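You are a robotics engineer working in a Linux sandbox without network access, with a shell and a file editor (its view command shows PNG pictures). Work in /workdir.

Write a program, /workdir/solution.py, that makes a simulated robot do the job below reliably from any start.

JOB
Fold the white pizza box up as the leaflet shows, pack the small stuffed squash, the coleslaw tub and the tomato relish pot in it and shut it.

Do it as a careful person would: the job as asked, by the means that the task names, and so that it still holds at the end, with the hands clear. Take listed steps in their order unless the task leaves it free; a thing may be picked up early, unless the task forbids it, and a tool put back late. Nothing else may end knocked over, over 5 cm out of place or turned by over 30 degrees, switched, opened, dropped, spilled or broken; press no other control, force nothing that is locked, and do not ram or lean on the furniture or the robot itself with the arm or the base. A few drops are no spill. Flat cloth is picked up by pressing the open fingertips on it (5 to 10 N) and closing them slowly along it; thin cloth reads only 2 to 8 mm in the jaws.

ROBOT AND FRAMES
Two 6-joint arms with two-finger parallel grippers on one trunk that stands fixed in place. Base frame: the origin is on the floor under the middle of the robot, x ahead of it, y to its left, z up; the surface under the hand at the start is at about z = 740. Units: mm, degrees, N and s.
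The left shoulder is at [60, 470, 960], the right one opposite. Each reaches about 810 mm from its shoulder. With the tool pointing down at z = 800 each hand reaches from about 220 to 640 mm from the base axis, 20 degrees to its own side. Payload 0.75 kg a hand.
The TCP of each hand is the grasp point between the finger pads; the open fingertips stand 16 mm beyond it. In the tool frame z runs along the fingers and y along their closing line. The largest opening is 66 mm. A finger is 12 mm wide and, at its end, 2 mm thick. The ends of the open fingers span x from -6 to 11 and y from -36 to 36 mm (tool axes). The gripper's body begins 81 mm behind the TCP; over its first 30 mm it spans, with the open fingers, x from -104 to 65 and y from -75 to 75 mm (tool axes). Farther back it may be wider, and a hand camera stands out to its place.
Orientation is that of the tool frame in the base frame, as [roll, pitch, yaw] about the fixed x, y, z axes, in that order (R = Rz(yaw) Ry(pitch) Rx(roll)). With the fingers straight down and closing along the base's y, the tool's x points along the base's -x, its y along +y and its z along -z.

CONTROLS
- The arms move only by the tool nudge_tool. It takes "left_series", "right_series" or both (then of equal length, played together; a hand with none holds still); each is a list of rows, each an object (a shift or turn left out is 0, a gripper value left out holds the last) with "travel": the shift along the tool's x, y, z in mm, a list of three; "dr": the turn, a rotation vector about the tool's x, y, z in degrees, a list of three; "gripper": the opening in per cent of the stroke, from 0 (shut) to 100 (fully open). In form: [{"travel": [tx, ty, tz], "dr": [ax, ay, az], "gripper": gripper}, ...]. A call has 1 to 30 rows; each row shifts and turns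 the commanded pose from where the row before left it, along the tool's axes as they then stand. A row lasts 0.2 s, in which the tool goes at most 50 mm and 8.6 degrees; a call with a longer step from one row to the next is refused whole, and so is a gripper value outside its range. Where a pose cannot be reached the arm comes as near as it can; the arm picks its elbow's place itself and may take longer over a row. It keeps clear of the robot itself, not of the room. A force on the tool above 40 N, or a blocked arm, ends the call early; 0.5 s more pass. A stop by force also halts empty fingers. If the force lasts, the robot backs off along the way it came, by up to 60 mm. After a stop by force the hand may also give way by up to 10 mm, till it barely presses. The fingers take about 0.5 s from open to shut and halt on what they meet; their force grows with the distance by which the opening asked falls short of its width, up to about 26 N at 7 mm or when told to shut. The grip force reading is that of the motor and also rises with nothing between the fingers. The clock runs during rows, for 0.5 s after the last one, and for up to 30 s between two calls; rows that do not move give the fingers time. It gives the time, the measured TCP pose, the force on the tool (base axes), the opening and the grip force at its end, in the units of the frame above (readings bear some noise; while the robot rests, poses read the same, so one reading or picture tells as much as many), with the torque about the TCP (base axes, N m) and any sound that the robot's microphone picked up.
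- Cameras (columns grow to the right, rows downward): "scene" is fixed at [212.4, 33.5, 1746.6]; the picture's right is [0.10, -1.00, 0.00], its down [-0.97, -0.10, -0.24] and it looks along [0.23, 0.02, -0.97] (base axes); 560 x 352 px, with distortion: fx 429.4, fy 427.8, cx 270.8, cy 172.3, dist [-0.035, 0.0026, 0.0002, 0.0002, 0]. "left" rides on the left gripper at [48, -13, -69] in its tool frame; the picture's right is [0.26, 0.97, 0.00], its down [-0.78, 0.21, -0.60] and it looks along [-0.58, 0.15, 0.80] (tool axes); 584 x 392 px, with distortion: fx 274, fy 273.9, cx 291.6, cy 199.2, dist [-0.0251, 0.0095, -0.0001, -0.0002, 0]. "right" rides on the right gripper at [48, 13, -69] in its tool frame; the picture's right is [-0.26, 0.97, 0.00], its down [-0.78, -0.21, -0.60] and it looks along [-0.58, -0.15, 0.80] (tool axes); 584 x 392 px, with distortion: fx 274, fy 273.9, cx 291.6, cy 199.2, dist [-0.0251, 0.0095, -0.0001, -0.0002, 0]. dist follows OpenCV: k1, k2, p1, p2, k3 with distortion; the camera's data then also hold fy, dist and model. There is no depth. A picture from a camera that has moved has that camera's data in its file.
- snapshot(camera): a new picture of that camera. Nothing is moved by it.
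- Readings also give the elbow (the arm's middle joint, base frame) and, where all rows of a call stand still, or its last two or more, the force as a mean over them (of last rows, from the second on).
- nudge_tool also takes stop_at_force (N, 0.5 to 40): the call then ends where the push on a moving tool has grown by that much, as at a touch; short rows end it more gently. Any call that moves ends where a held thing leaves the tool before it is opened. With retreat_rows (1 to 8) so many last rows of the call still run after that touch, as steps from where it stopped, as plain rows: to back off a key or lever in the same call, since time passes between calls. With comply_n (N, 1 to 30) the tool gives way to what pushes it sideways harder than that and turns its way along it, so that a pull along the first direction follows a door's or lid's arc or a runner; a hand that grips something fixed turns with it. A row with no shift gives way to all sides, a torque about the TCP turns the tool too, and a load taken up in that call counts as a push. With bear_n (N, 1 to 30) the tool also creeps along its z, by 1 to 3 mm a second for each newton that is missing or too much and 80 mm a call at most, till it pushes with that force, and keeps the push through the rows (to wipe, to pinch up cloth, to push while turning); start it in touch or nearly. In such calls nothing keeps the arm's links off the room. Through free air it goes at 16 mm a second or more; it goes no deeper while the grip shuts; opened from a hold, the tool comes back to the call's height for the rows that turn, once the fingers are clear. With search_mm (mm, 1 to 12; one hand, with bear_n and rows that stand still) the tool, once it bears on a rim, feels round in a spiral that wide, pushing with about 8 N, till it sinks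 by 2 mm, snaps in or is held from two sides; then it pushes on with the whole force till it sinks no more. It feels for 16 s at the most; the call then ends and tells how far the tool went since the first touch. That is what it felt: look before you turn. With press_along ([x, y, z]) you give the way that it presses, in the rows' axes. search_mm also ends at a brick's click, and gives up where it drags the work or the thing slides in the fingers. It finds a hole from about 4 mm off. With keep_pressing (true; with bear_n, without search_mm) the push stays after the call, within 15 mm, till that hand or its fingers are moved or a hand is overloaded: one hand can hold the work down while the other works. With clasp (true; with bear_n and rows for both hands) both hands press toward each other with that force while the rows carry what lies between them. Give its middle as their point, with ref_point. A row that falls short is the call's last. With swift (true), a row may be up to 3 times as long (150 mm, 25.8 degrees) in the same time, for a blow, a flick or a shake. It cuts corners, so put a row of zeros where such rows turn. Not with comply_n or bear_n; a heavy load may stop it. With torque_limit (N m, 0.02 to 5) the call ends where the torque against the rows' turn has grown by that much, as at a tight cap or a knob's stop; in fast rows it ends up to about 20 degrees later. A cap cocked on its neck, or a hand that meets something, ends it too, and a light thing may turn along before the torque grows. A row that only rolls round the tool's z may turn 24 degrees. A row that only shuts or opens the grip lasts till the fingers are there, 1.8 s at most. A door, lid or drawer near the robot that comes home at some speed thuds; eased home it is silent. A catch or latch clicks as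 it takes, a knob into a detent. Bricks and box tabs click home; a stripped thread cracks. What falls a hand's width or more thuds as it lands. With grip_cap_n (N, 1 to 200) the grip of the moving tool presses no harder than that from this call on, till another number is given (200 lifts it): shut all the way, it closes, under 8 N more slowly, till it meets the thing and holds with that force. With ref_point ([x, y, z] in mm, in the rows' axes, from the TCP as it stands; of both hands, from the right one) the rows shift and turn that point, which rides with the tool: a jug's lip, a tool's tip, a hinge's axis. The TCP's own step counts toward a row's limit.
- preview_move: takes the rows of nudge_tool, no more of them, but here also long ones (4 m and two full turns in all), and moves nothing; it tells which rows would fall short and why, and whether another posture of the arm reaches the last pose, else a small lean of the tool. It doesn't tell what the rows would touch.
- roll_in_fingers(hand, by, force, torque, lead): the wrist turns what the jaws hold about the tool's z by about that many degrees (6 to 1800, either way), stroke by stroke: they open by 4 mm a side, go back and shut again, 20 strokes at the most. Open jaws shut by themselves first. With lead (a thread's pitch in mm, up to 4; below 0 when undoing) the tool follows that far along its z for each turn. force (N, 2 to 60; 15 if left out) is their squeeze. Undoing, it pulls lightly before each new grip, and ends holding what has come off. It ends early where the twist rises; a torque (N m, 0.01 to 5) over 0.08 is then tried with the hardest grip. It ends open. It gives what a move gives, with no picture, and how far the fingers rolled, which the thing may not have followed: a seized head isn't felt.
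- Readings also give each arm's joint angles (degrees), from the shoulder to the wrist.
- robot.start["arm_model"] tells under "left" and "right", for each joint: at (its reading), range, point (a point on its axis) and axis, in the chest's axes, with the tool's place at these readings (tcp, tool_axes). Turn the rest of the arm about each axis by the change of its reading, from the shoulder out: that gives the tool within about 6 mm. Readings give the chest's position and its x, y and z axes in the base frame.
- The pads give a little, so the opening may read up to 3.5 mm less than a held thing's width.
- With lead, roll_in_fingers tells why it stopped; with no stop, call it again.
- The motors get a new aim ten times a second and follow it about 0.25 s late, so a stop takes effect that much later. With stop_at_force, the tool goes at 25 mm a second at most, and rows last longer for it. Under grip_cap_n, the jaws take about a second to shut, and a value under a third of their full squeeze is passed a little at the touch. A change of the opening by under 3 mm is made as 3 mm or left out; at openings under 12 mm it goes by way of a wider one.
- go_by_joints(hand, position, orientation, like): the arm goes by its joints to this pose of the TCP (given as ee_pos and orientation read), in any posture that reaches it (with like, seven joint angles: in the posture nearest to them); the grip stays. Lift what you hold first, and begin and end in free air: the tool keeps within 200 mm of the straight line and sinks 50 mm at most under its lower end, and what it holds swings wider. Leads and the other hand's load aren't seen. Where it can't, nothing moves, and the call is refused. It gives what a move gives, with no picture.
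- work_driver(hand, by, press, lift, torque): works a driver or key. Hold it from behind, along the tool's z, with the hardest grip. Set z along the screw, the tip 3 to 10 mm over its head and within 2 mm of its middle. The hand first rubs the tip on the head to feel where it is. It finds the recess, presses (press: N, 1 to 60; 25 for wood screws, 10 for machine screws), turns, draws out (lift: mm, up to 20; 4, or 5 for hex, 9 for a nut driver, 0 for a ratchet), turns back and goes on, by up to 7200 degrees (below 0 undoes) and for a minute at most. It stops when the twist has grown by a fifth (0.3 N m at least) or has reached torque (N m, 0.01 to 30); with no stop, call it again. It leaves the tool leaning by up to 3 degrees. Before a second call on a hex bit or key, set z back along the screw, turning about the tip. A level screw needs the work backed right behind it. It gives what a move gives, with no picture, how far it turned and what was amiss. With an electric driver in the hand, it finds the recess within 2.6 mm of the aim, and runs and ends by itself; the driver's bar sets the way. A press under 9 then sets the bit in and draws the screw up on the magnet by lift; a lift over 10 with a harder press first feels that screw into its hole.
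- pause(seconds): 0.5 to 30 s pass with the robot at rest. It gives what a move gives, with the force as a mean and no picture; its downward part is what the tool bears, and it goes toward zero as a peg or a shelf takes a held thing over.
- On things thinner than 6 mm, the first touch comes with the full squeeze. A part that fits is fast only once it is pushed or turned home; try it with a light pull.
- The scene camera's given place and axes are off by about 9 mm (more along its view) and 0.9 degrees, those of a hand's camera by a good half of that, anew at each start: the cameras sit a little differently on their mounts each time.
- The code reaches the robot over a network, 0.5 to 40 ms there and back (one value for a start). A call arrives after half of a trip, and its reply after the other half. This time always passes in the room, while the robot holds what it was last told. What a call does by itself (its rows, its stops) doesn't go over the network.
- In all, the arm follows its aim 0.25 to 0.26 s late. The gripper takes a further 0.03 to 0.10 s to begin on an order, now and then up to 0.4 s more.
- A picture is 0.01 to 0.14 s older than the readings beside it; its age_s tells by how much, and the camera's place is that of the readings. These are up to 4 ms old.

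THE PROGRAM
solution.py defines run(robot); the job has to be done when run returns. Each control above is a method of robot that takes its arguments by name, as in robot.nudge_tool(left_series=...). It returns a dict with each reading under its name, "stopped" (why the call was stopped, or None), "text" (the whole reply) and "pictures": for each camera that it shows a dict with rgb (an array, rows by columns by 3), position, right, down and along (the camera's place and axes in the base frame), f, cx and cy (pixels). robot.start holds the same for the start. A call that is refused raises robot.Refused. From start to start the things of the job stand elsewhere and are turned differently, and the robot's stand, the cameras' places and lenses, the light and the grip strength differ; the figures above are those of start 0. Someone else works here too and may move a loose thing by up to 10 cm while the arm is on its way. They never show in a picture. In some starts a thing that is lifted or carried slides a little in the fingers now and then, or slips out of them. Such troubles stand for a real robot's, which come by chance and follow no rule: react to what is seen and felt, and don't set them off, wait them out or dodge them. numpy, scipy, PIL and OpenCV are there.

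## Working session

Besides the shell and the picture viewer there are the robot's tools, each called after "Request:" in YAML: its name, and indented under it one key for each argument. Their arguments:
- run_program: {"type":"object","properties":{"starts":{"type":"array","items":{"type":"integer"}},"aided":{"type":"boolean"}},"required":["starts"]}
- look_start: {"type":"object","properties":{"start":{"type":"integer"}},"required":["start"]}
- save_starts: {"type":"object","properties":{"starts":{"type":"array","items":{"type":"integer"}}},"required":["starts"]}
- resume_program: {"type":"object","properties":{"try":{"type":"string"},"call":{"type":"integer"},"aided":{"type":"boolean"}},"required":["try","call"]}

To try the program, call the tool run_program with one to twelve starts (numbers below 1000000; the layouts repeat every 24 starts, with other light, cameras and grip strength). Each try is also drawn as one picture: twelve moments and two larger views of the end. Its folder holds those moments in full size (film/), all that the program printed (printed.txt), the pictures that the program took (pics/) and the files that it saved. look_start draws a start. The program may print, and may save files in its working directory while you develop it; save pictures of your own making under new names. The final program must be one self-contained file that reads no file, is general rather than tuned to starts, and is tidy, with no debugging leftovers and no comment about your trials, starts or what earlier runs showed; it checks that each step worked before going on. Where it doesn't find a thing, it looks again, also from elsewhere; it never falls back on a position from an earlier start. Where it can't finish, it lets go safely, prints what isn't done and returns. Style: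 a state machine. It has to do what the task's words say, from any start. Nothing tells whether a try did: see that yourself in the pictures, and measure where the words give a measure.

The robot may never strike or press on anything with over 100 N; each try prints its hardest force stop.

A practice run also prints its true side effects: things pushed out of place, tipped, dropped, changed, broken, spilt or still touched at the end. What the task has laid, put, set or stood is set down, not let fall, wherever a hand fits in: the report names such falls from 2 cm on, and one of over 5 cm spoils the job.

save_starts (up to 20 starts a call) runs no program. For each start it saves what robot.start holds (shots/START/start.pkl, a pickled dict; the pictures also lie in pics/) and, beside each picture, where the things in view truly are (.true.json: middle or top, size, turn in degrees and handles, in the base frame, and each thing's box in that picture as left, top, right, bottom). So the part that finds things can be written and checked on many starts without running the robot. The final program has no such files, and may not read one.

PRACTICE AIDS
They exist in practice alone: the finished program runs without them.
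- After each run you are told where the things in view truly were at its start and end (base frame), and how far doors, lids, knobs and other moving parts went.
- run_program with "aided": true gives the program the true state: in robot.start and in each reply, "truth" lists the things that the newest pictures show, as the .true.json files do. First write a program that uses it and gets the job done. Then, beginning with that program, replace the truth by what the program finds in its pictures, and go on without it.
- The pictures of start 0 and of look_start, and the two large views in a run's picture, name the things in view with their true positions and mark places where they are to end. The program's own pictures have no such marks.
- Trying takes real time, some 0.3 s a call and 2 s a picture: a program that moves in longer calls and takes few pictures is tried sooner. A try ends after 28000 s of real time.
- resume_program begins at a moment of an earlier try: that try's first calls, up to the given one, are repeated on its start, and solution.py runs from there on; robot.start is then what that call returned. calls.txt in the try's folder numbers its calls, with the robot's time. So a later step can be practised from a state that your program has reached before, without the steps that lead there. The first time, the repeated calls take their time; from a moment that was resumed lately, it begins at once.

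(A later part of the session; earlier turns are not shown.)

```bash
cd /workdir; cat src/c_card.py src/d_see.py
```

```text
# ---------------------------------------------------------------- the box

CARD = 2.8
SIDE_X, WALL_Y, EAR_Y, WALL = 101.5, 86.6, 83.3, 49.0
LID_X, LID_LENGTH = 97.3, 163.1
(BASE, NEAR_SIDE, FAR_SIDE, NEAR_FRONT_EAR, FAR_FRONT_EAR, NEAR_BACK_EAR, FAR_BACK_EAR,
 FRONT, TOP, INNER, BACK, LID, NEAR_WING, FAR_WING, FLAP) = range(15)
SIDES = {-1: NEAR_SIDE, 1: FAR_SIDE}
WINGS = {-1: NEAR_WING, 1: FAR_WING}
EARS = {(-1, 1): NEAR_FRONT_EAR, (1, 1): FAR_FRONT_EAR, (-1, -1): NEAR_BACK_EAR, (1, -1): FAR_BACK_EAR}


class Panel(NamedTuple):
    """A panel of the flat blank: x points away from the robot and y to the front wall."""
    parent: int
    crease: np.ndarray
    out: np.ndarray
    outline: np.ndarray


def blank():
    def panel(parent, crease, out, outline, sx=1):
        flip = vec(sx, 1, 1)
        return Panel(parent, vec(*crease, CARD / 2) * flip, out * flip, (np.array(outline) * flip[:2])[::sx])

    def strip(near, near_y, far, far_y):
        return [(near, near_y), (far, far_y), (-far, far_y), (-near, near_y)]

    def pair(parent, crease, out, outline):
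        return [panel(parent[sx] if isinstance(parent, dict) else parent, crease, out, outline, sx)
                for sx in (-1, 1)]

    return [
        panel(BASE, (0, 0), X, strip(SIDE_X, -WALL_Y, SIDE_X, WALL_Y)),
        *pair(BASE, (SIDE_X, 0), X, [(SIDE_X, -EAR_Y), (150.1, -EAR_Y), (150.1, EAR_Y), (SIDE_X, EAR_Y)]),
        *pair(SIDES, (126, EAR_Y), Y, [(104.4, EAR_Y), (148.2, EAR_Y), (148.2, 122), (138.2, 142.4), (104.4, 142.4)]),
        *pair(SIDES, (126, -EAR_Y), -Y,
              [(104.4, -140.1), (138.3, -140.1), (148.2, -120), (148.2, -EAR_Y), (104.4, -EAR_Y)]),
        panel(BASE, (0, WALL_Y), Y, strip(SIDE_X, WALL_Y, SIDE_X, 135.6)),
        panel(FRONT, (0, 135.6), Y, strip(98.5, 135.6, 98.1, 142.4)),
        panel(TOP, (0, 142.4), Y, strip(98.1, 142.4, 95.7, 188.6)),
        panel(BASE, (0, -WALL_Y), -Y, strip(SIDE_X, -135.6, SIDE_X, -WALL_Y)),
        panel(BACK, (0, -135.6), -Y, strip(LID_X, -298.7, LID_X, -135.6)),
        *pair(LID, (LID_X, -232), X, [(LID_X, -292), (137.5, -276), (137.5, -186.5), (128.5, -169.5), (121, -158),
                                      (113, -149.5), (105, -144.5), (LID_X, -142.6)]),
        panel(LID, (0, -298.7), -Y, strip(80.4, -339.2, 92, -298.7))]


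PANELS = blank()
TABS = [np.array([(39, 188.6), (73, 188.6), (73, 191.5), (39, 191.5)])[::sx] * (sx, 1) for sx in (-1, 1)]
SLOTS = [np.array([(38, 77), (38, 81.5), (74, 81.5), (74, 77)])[::sx] * (sx, 1) for sx in (-1, 1)]


def carried_by():
    """Which panels (rows) each crease (columns) carries."""
    table = np.eye(len(PANELS))
    for index, panel in enumerate(PANELS):
        table[index] = np.maximum(table[index], table[panel.parent])
    table[:, BASE] = 0
    return table


CARRIED = carried_by()


class Box(NamedTuple):
    """Where the box lies, how far each crease is bent, and how well that is known."""
    centre: np.ndarray
    yaw: float
    angles: np.ndarray = np.zeros(len(PANELS))
    doubts: np.ndarray = np.full(len(PANELS), .7)

    @property
    def axes(self):
        return about(2, self.yaw)

    def at(self, *point):
        return self.centre + self.axes @ vec(*point)

    def local(self, point):
        return (point - self.centre) @ self.axes

    def bent(self, panel, angle, doubt):
        angles, doubts = self.angles.copy(), self.doubts.copy()
        angles[panel], doubts[panel] = angle, doubt
        return self._replace(angles=angles, doubts=doubts)

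    def moved(self, shift, spin=0, pivot=None):
        pivot = self.centre if pivot is None else vec(*pivot[:2], TABLE)
        centre = pivot + about(2, spin) @ (self.centre - pivot) + vec(*shift[:2], 0)
        return self._replace(centre=centre, yaw=self.yaw + spin)

    def frames(self):
        """Origin and axes that take each panel from the flat blank to where it is."""
        bends = turn(np.cross([panel.out for panel in PANELS], Z) * self.angles[:, None])
        origins, axes = [self.centre], [self.axes]
        for panel, bend in zip(PANELS[1:], bends[1:]):
            origins.append(origins[panel.parent] + axes[panel.parent] @ (panel.crease - bend @ panel.crease))
            axes.append(axes[panel.parent] @ bend)
        return np.array(origins), np.array(axes)


class Sheet:
    """The card as convex plates, with points along their edges and across their faces."""

    PLANES = 10

    def __init__(self):
        plates = list(enumerate(panel.outline for panel in PANELS)) + [(INNER, tab) for tab in TABS]
        self.owner = np.array([index for index, _ in plates])
        planes, marks, spots = [], [], []
        for index, outline in plates:
            sides = []
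            for a, b in self._sides(outline):
                crease = self._crease(index, a, b)
                out = np.cross(unit(b - a), Z)
                sides.append((*out, out @ a, crease is None))
                for point in self._along(a, b):
                    marks.append((index, BASE, *point, *unit(b - a)))
                    if crease != index:
                        marks.append((index, crease or BASE, *(point + CARD * Z), *unit(b - a)))
            planes.append(([(*Z, CARD, 0), (*-Z, 0, 0)] + sides * 2)[:self.PLANES])
            middle = outline.mean(0)
            spots += [(index, *(middle + share * (corner - middle)), CARD / 2)
                      for corner in outline for share in (.4, .8) if np.ptp(outline, axis=0).min() > 20]
        self.first_slot = len(marks)
        marks += [(BASE, BASE, *(point + CARD * Z), *unit(b - a))
                  for slot in SLOTS for a, b in self._sides(slot) for point in self._along(a, b)]
        planes, marks, spots = np.array(planes), np.array(marks), np.array(spots)
        self.normals, self.offsets, self.cut = planes[..., :3], planes[..., 3], planes[..., 4] > 0
        self.panel, self.valley = marks[:, 0].astype(int), marks[:, 1].astype(int)
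        self.points, self.tangents = marks[:, 2:5], marks[:, 5:]
        self.spot_panel, self.spots = spots[:, 0].astype(int), spots[:, 1:]

    @staticmethod
    def _sides(outline):
        corners = np.column_stack([outline, np.zeros(len(outline))])
        return zip(corners, np.roll(corners, -1, 0))

    @staticmethod
    def _along(a, b):
        count = int(round(norm(b - a) / 8))
        return [a + (b - a) * (k + .5) / count for k in range(count)]

    @staticmethod
    def _crease(index, a, b):
        """The panel whose crease runs along this side, if any."""
        for other, panel in enumerate(PANELS):
            if other != BASE and index in (other, panel.parent):
                if max(abs((end - panel.crease) @ panel.out) for end in (a, b)) < .1:
                    return other
        return None

    def shades(self, frames, eye, rays):
        """How far each ray goes until it meets card, and about how dark the card looks there."""
        origins, axes = frames[0][self.owner], frames[1][self.owner]
        normals = np.einsum("kij,kmj->kmi", axes, self.normals)
        room = self.offsets - np.einsum("kmi,ki->km", normals, eye - origins)
        rate = np.einsum("kmi,ni->mkn", normals.astype("f4"), rays.astype("f4"), optimize=True) + np.float32(1e-9)
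        reach = room.T[..., None].astype("f4") / rate
        entries = np.where(rate < 0, reach, np.float32(-1))
        entry = entries.max(0)
        entry[(entry > np.where(rate > 0, reach, np.float32(1e9)).min(0)) | (entry < 0)] = 1e9
        plate, each = entry.argmin(0), np.arange(len(rays))
        plane = entries[:, plate, each].argmax(0)
        upward = normals[plate, np.minimum(plane, 1), 2]
        return entry[plate, each], np.where(self.cut[plate, plane], 1.3, np.minimum(.55 * (1 - upward), .75))


SHEET = Sheet()


# ---------------------------------------------------------------- seeing the box

class View:
    """A picture freed of distortion, with its camera's place in the room."""

    DIRECTIONS = 16

    def __init__(self, picture, eye, axes, pivot):
        self.eye, self.axes, self.pivot = eye, axes, pivot
        self.focal, self.middle = vec(picture["f"], picture["fy"]), vec(picture["cx"], picture["cy"])
        lens = np.array([[picture["f"], 0, picture["cx"]], [0, picture["fy"], picture["cy"]], [0, 0, 1]])
        self.rgb = cv2.undistort(np.asarray(picture["rgb"], np.uint8), lens, vec(*picture["dist"]))
        self.size = vec(*self.rgb.shape[1::-1])
        smooth = cv2.GaussianBlur(self.rgb.astype("f4"), (0, 0), .8)
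        red, green, blue = cv2.split(smooth * (200 / np.percentile(smooth.reshape(-1, 3)[::7], 97, axis=0)).astype("f4"))
        self.green = (green - red) / (green + red + 20) / .08
        shade = -np.log(blue + 15) / .3
        self.channels = shade, self.green, np.maximum(self.green, -.3) + .6 * shade
        self.dark = np.maximum(red, green) < 66
        solid = cv2.morphologyEx(self.dark.astype("u1"), cv2.MORPH_OPEN, np.ones((8, 8), "u1"))
        self.hidden = cv2.dilate(solid, np.ones((9, 9), "u1")).astype("f4")
        self.hidden[:3] = self.hidden[-3:] = self.hidden[:, :3] = self.hidden[:, -3:] = 1
        self._votes = {}

    def pixels(self, points):
        seen = (points - self.eye) @ self.axes
        return seen[..., :2] / np.maximum(seen[..., 2:], 1) * self.focal + self.middle

    def rays(self, pixels):
        flat = (pixels - self.middle) / self.focal
        return unit(np.concatenate([flat, np.ones_like(flat[..., :1])], -1)) @ self.axes.T

    def on_level(self, pixels, height):
        rays = self.rays(pixels)
        return self.eye + rays * (height - self.eye[2]) / np.minimum(rays[..., 2:], -1e-3)

    def nudged(self, rise, tilt):
        """The same picture with the camera raised, and tilted about its pivot."""
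        other, spin = copy.copy(self), turn([*tilt, 0])
        other.pivot = self.pivot + rise * Z
        other.eye, other.axes = other.pivot + spin @ (self.eye - self.pivot), spin @ self.axes
        return other

    def carried(self, seen, known):
        """The same picture with the camera moved so that the box, as it was seen, lies where it is known to."""
        other = copy.copy(self)
        other.eye, other.pivot = known.at(*seen.local(self.eye)), known.at(*seen.local(self.pivot))
        other.axes = known.axes @ seen.axes.T @ self.axes
        return other

    @staticmethod
    def sample(image, pixels):
        pixels = pixels.astype("f4")
        return cv2.remap(image, pixels[..., 0], pixels[..., 1], cv2.INTER_LINEAR, borderMode=cv2.BORDER_REPLICATE)

    def votes(self, slack):
        """Half-size maps of how well an edge of each kind and direction, or a face, fits within some pixels."""
        if slack not in self._votes:
            disc = cv2.getStructuringElement(cv2.MORPH_ELLIPSE, (slack | 1, slack | 1))
            clear, maps = 1 - self.hidden[::2, ::2], []
            for channel in self.channels:
                dx, dy = (cv2.Sobel(cv2.pyrDown(channel), cv2.CV_32F, *d, scale=.25) for d in ((1, 0), (0, 1)))
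                for angle in np.arange(self.DIRECTIONS) * 360 / self.DIRECTIONS:
                    c, s = float(cosd(angle)), float(sind(angle))
                    step = np.clip(2.2 * (c * dx + s * dy - 1.4 * np.abs(c * dy - s * dx)) - .2, 0, 1) * clear
                    maps.append((cv2.blur(cv2.dilate(step, disc), (3, 3)) - .35) * clear)
            maps.append(-cv2.erode((self.green[::2, ::2] > .6) * clear, disc))
            self._votes[slack] = np.array(maps, "f4")
        return self._votes[slack]


class Edges:
    """The edges of the box that a view should show, each with the way its picture gets greener or darker."""

    def __init__(self, view, box):
        self.frames = origins, axes = box.frames()
        inward = np.array([panel.out for panel in PANELS]) * np.tan(np.radians(np.clip(box.angles, 0, 130) / 2))[:, None]
        flat = SHEET.points - CARD / 2 * inward[SHEET.valley]
        points = origins[SHEET.panel] + np.einsum("nij,nj->ni", axes[SHEET.panel], flat)
        pixels = view.pixels(points)
        index = np.flatnonzero(np.all((pixels > -40) & (pixels < view.size + 40), 1)
                               & ((points - view.eye) @ view.axes[:, 2] > 40))
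        points, pixels = points[index], pixels[index]
        along = view.pixels(points + np.einsum("nij,nj->ni", axes[SHEET.panel[index]], SHEET.tangents[index])) - pixels
        normals = unit(along[:, ::-1] * [1, -1] + 1e-9)
        distance = norm(points - view.eye)
        aside = normals * np.maximum(.7 * view.focal[0] / distance, .6)[:, None]
        reach, shade = SHEET.shades(self.frames, view.eye, view.rays(np.concatenate([pixels + aside, pixels - aside])))
        reach, shade = reach.reshape(2, -1), shade.reshape(2, -1)
        rim = reach.max(0) > 1e8
        step = np.where(rim, np.sign(reach[0] - reach[1]), shade[0] - shade[1])
        slot = index >= SHEET.first_slot
        step[slot] = -1
        keep = (np.abs(reach.min(0) - distance) < 5) & (np.abs(step) > .15) & ~(slot & rim)
        bright = np.where(step > 0, shade[1], shade[0]) < .1
        self.points, self.panel, self.channel = points[keep], SHEET.panel[index][keep], (rim * (1 + bright))[keep]
        self.normals = (normals * np.sign(step)[:, None])[keep]
        self.weights = (np.minimum(norm(along), 1) * np.where(rim, 1, np.minimum(.8 * np.abs(step), .6)))[keep]

    def measure(self, view, window):
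        """How far each edge lies from its place along its normal, how clear it is, and whether it is in sight."""
        pixels = view.pixels(self.points)
        steps = np.arange(-window - 2, window + 2.1, .5)
        line = pixels[:, None] + steps[:, None] * self.normals[:, None]
        along = self.normals[:, None, ::-1] * [1.5, -1.5]
        profile = np.choose(self.channel[:, None], [sum(view.sample(channel, line + k * along) for k in (-1, 0, 1)) / 3
                                                    for channel in view.channels])
        clear = view.sample(view.hidden, line)[:, 3:-3] < .5
        rise, steps = (profile[:, 6:] - profile[:, :-6]) * clear, steps[3:-3]
        before, peak, after = rise[:, :-2], rise[:, 1:-1], rise[:, 2:]
        worth = (peak >= before) * (peak > after) * (before != 0) * (after != 0) * np.clip(2.5 * peak - .3, 0, 1)
        each, best = np.arange(len(pixels)), np.argmax(worth * np.exp(-(steps[1:-1] / window) ** 2), 1)
        a, b, c = before[each, best], peak[each, best], after[each, best]
        offsets = steps[1:-1][best] + .25 * np.clip((a - c) / np.minimum(a - 2 * b + c, -1e-6), -1, 1)
        return offsets, worth[each, best], clear[:, len(steps) // 2]

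    def slopes(self, view, pivot):
        """Pixels along the normals for each mm or degree of the box's place, the camera's error and the creases."""
        seen = (self.points - view.eye) @ view.axes
        scaled = self.normals * view.focal / seen[:, 2:]
        pull = np.column_stack([scaled, -(scaled * seen[:, :2]).sum(1) / seen[:, 2]]) @ view.axes.T
        origins, axes = self.frames
        creases = origins + np.einsum("kij,kj->ki", axes, [panel.crease for panel in PANELS])
        hinges = np.einsum("kij,kj->ki", axes, np.cross([panel.out for panel in PANELS], Z))
        bends = (np.cross(self.points[:, None] - creases, pull[:, None]) * hinges).sum(2) * CARRIED[self.panel]
        turns = np.column_stack([np.cross(self.points - pivot, pull)[:, 2],
                                 -np.cross(self.points - view.pivot, pull)[:, :2], bends])
        return np.column_stack([pull * [1, 1, -1], np.radians(turns)])


class Fit(NamedTuple):
    """The box and the corrected view that explain a picture."""
    box: Box
    view: View
    score: float
    share: float  # of the edges in sight, those that were found
    blur: float  # how unsure the box's place is under the view's pivot
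    found: np.ndarray  # for each panel, the found and the missed edges
    missed: np.ndarray

    def good(self):
        return self.share > .62 and self.score > 12


def refine(view, expected, start, doubt, windows=(7, 5, 3, 2.5, 2)):
    """Draw the box onto the edges near it. doubt: of its place and yaw, and of the camera's height and tilt."""
    place, yaw, rise, tilt = doubt
    spread = np.concatenate([[place, place, rise, yaw, tilt, tilt], expected.doubts])
    pivot = vec(*view.pivot[:2], TABLE)
    change = np.concatenate([(start.at(*expected.local(pivot)) - pivot)[:2], [0, start.yaw - expected.yaw, 0, 0],
                             start.angles - expected.angles])

    def state():
        box = expected.moved(change[:2], change[3], pivot)._replace(angles=expected.angles + change[6:])
        return box, view.nudged(change[2], change[4:6])

    for window in windows:
        box, seen = state()
        edges = Edges(seen, box)
        if len(edges.points) < 5:
            return Fit(box, seen, -np.inf, 0, np.inf, *np.zeros((2, len(PANELS))))
        offsets, worth, in_sight = edges.measure(seen, window)
        slopes, step = edges.slopes(seen, pivot + vec(*change[:2], 0)), np.zeros(len(change))
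        for scale in (.7 * window, .45 * window, .3 * window):
            weights = edges.weights * worth / (1 + ((offsets - slopes @ step) / scale) ** 2) ** 2 / .8 ** 2
            normal = slopes.T @ (slopes * weights[:, None]) + np.diag(spread ** -2.)
            step = np.linalg.solve(normal, slopes.T @ (weights * offsets) - change / spread ** 2)
        change = change + step
    box, seen = state()
    left = np.sqrt(np.diag(np.linalg.inv(normal)))
    hits = worth / (1 + ((offsets - slopes @ step) / 1.3) ** 4)
    found, missed = (np.bincount(edges.panel, edges.weights * in_sight * w, len(PANELS)) for w in (hits, 1 - hits))
    score = found.sum() - .5 * missed.sum() - np.log1p((change / spread) ** 2 / 2).sum()
    return Fit(box._replace(doubts=left[6:]), seen, score, found.sum() / (found.sum() + missed.sum() + 1),
               norm(left[:2]), found, missed)


def search(view, box, reach, spin, pitch):
    """The best place for a box of this shape within some mm and degrees, tried pitch mm apart, and its score."""
    edges = Edges(view, box)
    spots = edges.frames[0][SHEET.spot_panel] + np.einsum("nij,nj->ni", edges.frames[1][SHEET.spot_panel], SHEET.spots)
    if len(edges.points) < 5:
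        return -np.inf, box
    pivot = np.average(edges.points, 0, edges.weights)
    votes = view.votes(int(np.clip(pitch * view.focal[0] / norm(pivot - view.eye) * .8, 2, 15)))
    heading = np.round(atand(*edges.normals.T[::-1]) * View.DIRECTIONS / 360).astype(int) % View.DIRECTIONS
    layers = np.concatenate([heading + View.DIRECTIONS * edges.channel, np.full(len(spots), len(votes) - 1)])
    weights = np.concatenate([edges.weights, np.ones(len(spots))]).astype("f4")
    points = np.concatenate([edges.points, spots])
    steps = pitch * np.arange(-int(reach / pitch), int(reach / pitch) + 1)
    shifts = np.array([(x, y, 0) for x in steps for y in steps if np.hypot(x, y) <= reach + pitch / 2])
    moves, results = (shifts @ view.axes).astype("f4")[:, None], []
    for angle in pitch / 2 * np.arange(-int(2 * spin / pitch), int(2 * spin / pitch) + 1):
        seen = ((pivot + (points - pivot) @ about(2, angle).T - view.eye) @ view.axes).astype("f4")
        depth = np.maximum(seen[:, 2] + moves[..., 2], 1)
        column, row = (np.clip((seen[:, k] + moves[..., k]) / depth * float(view.focal[k] / 2) + float(view.middle[k] / 2 + .5),
                               0, votes.shape[2 - k] - 1).astype("i4") for k in (0, 1))
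        scores = votes[layers, row, column] @ weights
        results.append((scores.max(), box.moved(shifts[scores.argmax()], angle, pivot)))
    return max(results, key=lambda result: result[0])


def locate(view, expected, doubt):
    """Find the box in a view: a search over its place and its least known creases, then a fine fit."""
    place, yaw = doubt[:2]
    unsure = [panel for panel in np.argsort(-expected.doubts) if expected.doubts[panel] > 3]

    def bendings(box, panel, pitch):
        reach = int(2.2 * expected.doubts[panel] / pitch)
        angles = expected.angles[panel] + pitch * np.arange(-reach, reach + 1)
        return [box.bent(panel, angle, expected.doubts[panel]) for angle in angles if angle > -pitch]

    def ranked(results):
        return [box for _, box in sorted(results, key=lambda result: -result[0])]

    pitch = float(np.clip(place / 2.5, 3, 10))
    shapes = bendings(expected, unsure[0], 10) if unsure else [expected]
    turns = 12 * np.arange(-int(yaw / 6), int(yaw / 6) + 1)
    starts = ranked(search(view, shape.moved(NOWHERE, angle), 2.5 * place, min(2.5 * yaw, 7 if len(turns) > 1 else 15), pitch)
                    for shape in shapes for angle in turns)
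    fits = []
    for box in starts[:3]:
        if pitch > 5:
            box = search(view, box, pitch, pitch / 2, 3)[1]
        for panel in sorted(unsure):
            box = ranked(search(view, shape, 0, 0, 4) for shape in bendings(box, panel, 5))[0]
        fits.append(refine(view, expected, box, doubt))
    return max(fits, key=lambda fit: fit.score)


def camera_mount(side, picture):
    """Where a hand's camera sits in the tool frame, from the outlines of the open fingers against the card."""
    eye, axes = nominal_mount(side)
    view, marks = View(picture, eye, axes, NOWHERE), []
    for s in (-1, 1):
        inner, outer, end = vec(-1.8, s * 33, 14.6), vec(8, s * 35.1, 14.6), vec(8, s * 33, 14.6)
        for corner, run, out in ((inner, vec(-.365, s * .101, -1), -X), (outer, vec(.201, s * .434, -1), X)):
            marks += [(corner + t * run, run, out) for t in np.linspace(3, 35, 9)]
        marks += [(inner + t * (end - inner), X, Z) for t in np.linspace(.2, .7, 5)]
    points, runs, outs = np.swapaxes(marks, 0, 1)
    bright = cv2.GaussianBlur(view.rgb[..., 1].astype("f4"), (0, 0), .7)

    def project(error):
        view.eye, view.axes = eye + error[:3], axes @ turn(error[3:])
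        return view.pixels(points)

    error = np.zeros(6)
    for window, scale in ((45, 10), (30, 5), (15, 3), (8, 1.5), (4, .5), (3, .3)):
        pixels = project(error)
        normals = unit((view.pixels(points + .1 * runs) - pixels)[:, ::-1] * [1, -1])
        normals *= np.sign(((view.pixels(points + .1 * outs) - pixels) * normals).sum(1))[:, None]
        steps = np.arange(-window - 2, window + 2.1, .25)
        profile = view.sample(bright, pixels[:, None] + steps[:, None] * normals[:, None])
        rise = (profile[:, 12:-4] - profile[:, 4:-12]) * (profile[:, :-16] < .55 * profile[:, 16:])
        found, clear = pixels + steps[8:-8][rise.argmax(1)][:, None] * normals, rise.max(1) > 15
        error = least_squares(lambda e: np.concatenate([((project(e) - found) * normals).sum(1) * clear, e[:3] * .1, e[3:] * 2]),
                              error, loss="cauchy", f_scale=scale).x
    agreed = np.mean(clear & (norm(project(error) - found) < 1.2))
    return agreed, (view.eye, view.axes)
```

```bash
cd /workdir; cat src/e_room.py; cat dev/t4.py
```

```text
# ---------------------------------------------------------------- the room

PLATFORM_FRONT, PLATFORM_TOP = 172.0, 842.0
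HULL = np.array([(x, y * s, z) for x, y, z in [(3, 36, 15), (0, 49, -30), (0, 58, -55), (0, 76, -81), (40, 53, -81),
                                                (57, 10, -81), (-40, 53, -81), (-104, 35, -105), (-104, 35, -160),
                                                (70, 50, -160)] for s in (-1, 1)], float)


def outline_of(box):
    """Points along the panels' edges, in the box's own frame."""
    origins, axes = box._replace(centre=NOWHERE, yaw=0).frames()
    panel = SHEET.panel[::14]
    return origins[panel] + np.einsum("nij,nj->ni", axes[panel], SHEET.points[::14])


class Places(NamedTuple):
    """Many places for the box at once."""
    centres: np.ndarray
    yaws: np.ndarray

    @classmethod
    def of(cls, *boxes):
        return cls(np.array([box.centre for box in boxes]), vec(*(box.yaw for box in boxes)))

    def at(self, points):
        return self.centres[:, None] + np.einsum("nij,kj->nki", about(2, self.yaws), points)


class Room:
    """A map of the table top: its edges, the tall leaflet and the low things on it."""

    CELL = 4
    CORNER = vec(0, -1100)
    SHAPE = 260, 460

    def __init__(self, box, scene, others=()):
        cells = self.CORNER + self.CELL * np.moveaxis(np.indices(self.SHAPE), 0, -1)
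        cells = np.dstack([cells, np.full(self.SHAPE, TABLE)])
        card = np.zeros(self.SHAPE, "u1")
        for panel in PANELS:
            corners = np.array([box.at(*corner, 0)[:2] for corner in panel.outline])
            cv2.fillConvexPoly(card, np.int32((corners - self.CORNER) / self.CELL + .5)[:, ::-1], 1)
        card = self._morph(card, cv2.MORPH_DILATE, 20)
        clear = card.copy()
        for view in (scene, *others):
            steep = unit(view.eye - cells)[..., 2] > .35
            green = cv2.erode((view.green > .55).astype("f4") * (1 - view.hidden), np.ones((3, 3), "u1"))
            clear |= steep & (view.sample(green, view.pixels(cells)) > .5)
        clear = self._morph(self._morph(clear, cv2.MORPH_CLOSE, 20), cv2.MORPH_OPEN, 20)
        labels = cv2.connectedComponents(clear)[1]
        table = self._hull(labels == np.bincount(labels[card > 0]).argmax())
        things = self._morph(table & (1 - clear), cv2.MORPH_OPEN, 28)
        white = (scene.sample(scene.channels[0], scene.pixels(cells)) < -np.log(110) / .3) & (things > 0)
        sheets = self._morph(self._morph(white.astype("u1"), cv2.MORPH_CLOSE, 20), cv2.MORPH_OPEN, 76)
        count, labels = cv2.connectedComponents(sheets)
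        tall = np.zeros(self.SHAPE, "u1")
        for label in range(1, count):
            tall |= things & self._morph(self._hull(labels == label), cv2.MORPH_DILATE, 60)
        self.table, self.tall, self.low = -self._distance(table), self._distance(tall), self._distance(things & (1 - tall))

    def _morph(self, mask, operation, size):
        return cv2.morphologyEx(mask, operation, cv2.getStructuringElement(cv2.MORPH_ELLIPSE, (size // self.CELL,) * 2))

    def _hull(self, mask):
        return cv2.fillConvexPoly(np.zeros(self.SHAPE, "u1"), cv2.convexHull(cv2.findNonZero(mask.astype("u1"))), 1)

    def _distance(self, mask):
        """Distance from the marked cells, below zero among them."""
        outside, inside = (np.minimum(cv2.distanceTransform(m, cv2.DIST_L2, 5), 200) for m in (1 - mask, mask))
        return self.CELL * (outside - inside)

    def read(self, layer, points):
        index = np.clip(((points[..., :2] - self.CORNER) / self.CELL + .5).astype(int), 0, np.subtract(self.SHAPE, 1))
        return layer[index[..., 0], index[..., 1]]

    def clearance(self, points, low=True):
        """How far points are from the robot's platform, from the leaflet, which leans back, and from low things."""
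        height = points[..., 2] - TABLE
        room = np.minimum(np.maximum(points[..., 0] - PLATFORM_FRONT, 3 * (points[..., 2] - PLATFORM_TOP)),
                          self.read(self.tall, points) + .3 * height)
        return np.minimum(room, np.maximum(self.read(self.low, points), height - 50) + 10) if low else room

    def leeway(self, hand, ways, places, low=True):
        """For each place of the box, the mm that a hand has to spare along these waypoints of the box's frame."""
        tcps, axes = np.array([way.tcp() for way in ways]), np.array([way.axes for way in ways])
        q = hand.solve(places.at(tcps), about(2, places.yaws)[:, None] @ axes)
        spare = np.minimum(q - JOINT_LOW, JOINT_HIGH - q) * [3, 6, 1.7, 2, 2, 2]
        spare = spare.min((1, 2)) - 500 * (np.abs(np.diff(q, axis=1)).max((1, 2), initial=0) > 150)
        hull = np.concatenate([way.tcp() + (HULL - np.outer(np.sign(HULL[:, 1]) * (HULL[:, 2] > -60), Y)
                                            * (OPEN - way.width) / 2) @ way.axes.T for way in ways])
        return np.minimum(spare, self.clearance(places.at(hull), low).min(1) + 8)

    def footing(self, points, places):
        """For each place of the box, how far within the table's edges these points of its frame lie."""
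        return self.read(self.table, places.at(np.array(points, float))).min(1)

    def berth(self, box, places):
        """For each place, the mm that the box has to spare; it may overhang the table on the robot's side."""
        points = places.at(outline_of(box))
        overhang = np.maximum(self.read(self.table, points) + 50, 3 * (340 - points[..., 0]))
        floor = [(x * SIDE_X, y * WALL_Y, 0) for x in (-1, 1) for y in (-1, 1)]
        return np.minimum(np.minimum(self.clearance(points) + 5, overhang).min(1), self.footing(floor, places) + 40)
from t1 import *
import json
def room_for(st):
    s=pickle.load(open(f'../shots/{st}/start.pkl','rb')); b=json.load(open(f'../shots/{st}/pics/000_scene.true.json'))['things'][0]; p=s['pictures']['scene']
    box=Box(vec(*b['centre'][:2],740),wrap(b['yaw']-180))
    v=View(p,vec(*p['position']),squared_up(np.array([p['right'],p['down'],p['along']]).T),vec(420,-150,740))
    f=locate(v,box,(15,2,10,1)); return s,box,f.view.carried(f.box,box)
def show(r):
    im=np.zeros(r.SHAPE+(3,),'u1'); im[r.table>0]=(90,160,90); im[r.low<0]=(200,120,40); im[r.tall<0]=(255,255,255); return im[::-1,::-1].copy()
if __name__=='__main__':
  ims=[]
  for st in (0,7,18,22):
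    s,box,_=room_for(st); D=pickle.load(open(f'../runs/083_start{st}/data.pkl','rb')); p=D[0]['pic']
    v=View(p,vec(*p['position']),squared_up(np.array([p['right'],p['down'],p['along']]).T),vec(420,-150,740)); f=locate(v,box,(15,2,10,1)); sc=f.view.carried(f.box,box)
    O=[]
    for d in D:
        if d['tag'] in('r0','r1','r2','r3','l0','l2'):
            s=1 if d['cam']=='right' else -1; _,(e,a)=camera_mount(s,d['pic']); v=View(d['pic'],d['tcp']+d['axes']@e,d['axes']@a,d['tcp'])
            f=max((locate(v.nudged(0,(a,b)),box,(12,3,6,3)) for a in(-4,0,4) for b in(-4,0,4)),key=lambda f:f.score); O.append(f.view.carried(f.box,box))
    t0=time.time(); ims+=[show(Room(box,sc)),show(Room(box,sc,O))]; print(time.time()-t0)
  cv2.imwrite('../v/m.png',np.vstack([np.hstack(ims[i:i+2]) for i in range(0,8,2)])[...,::-1])
```

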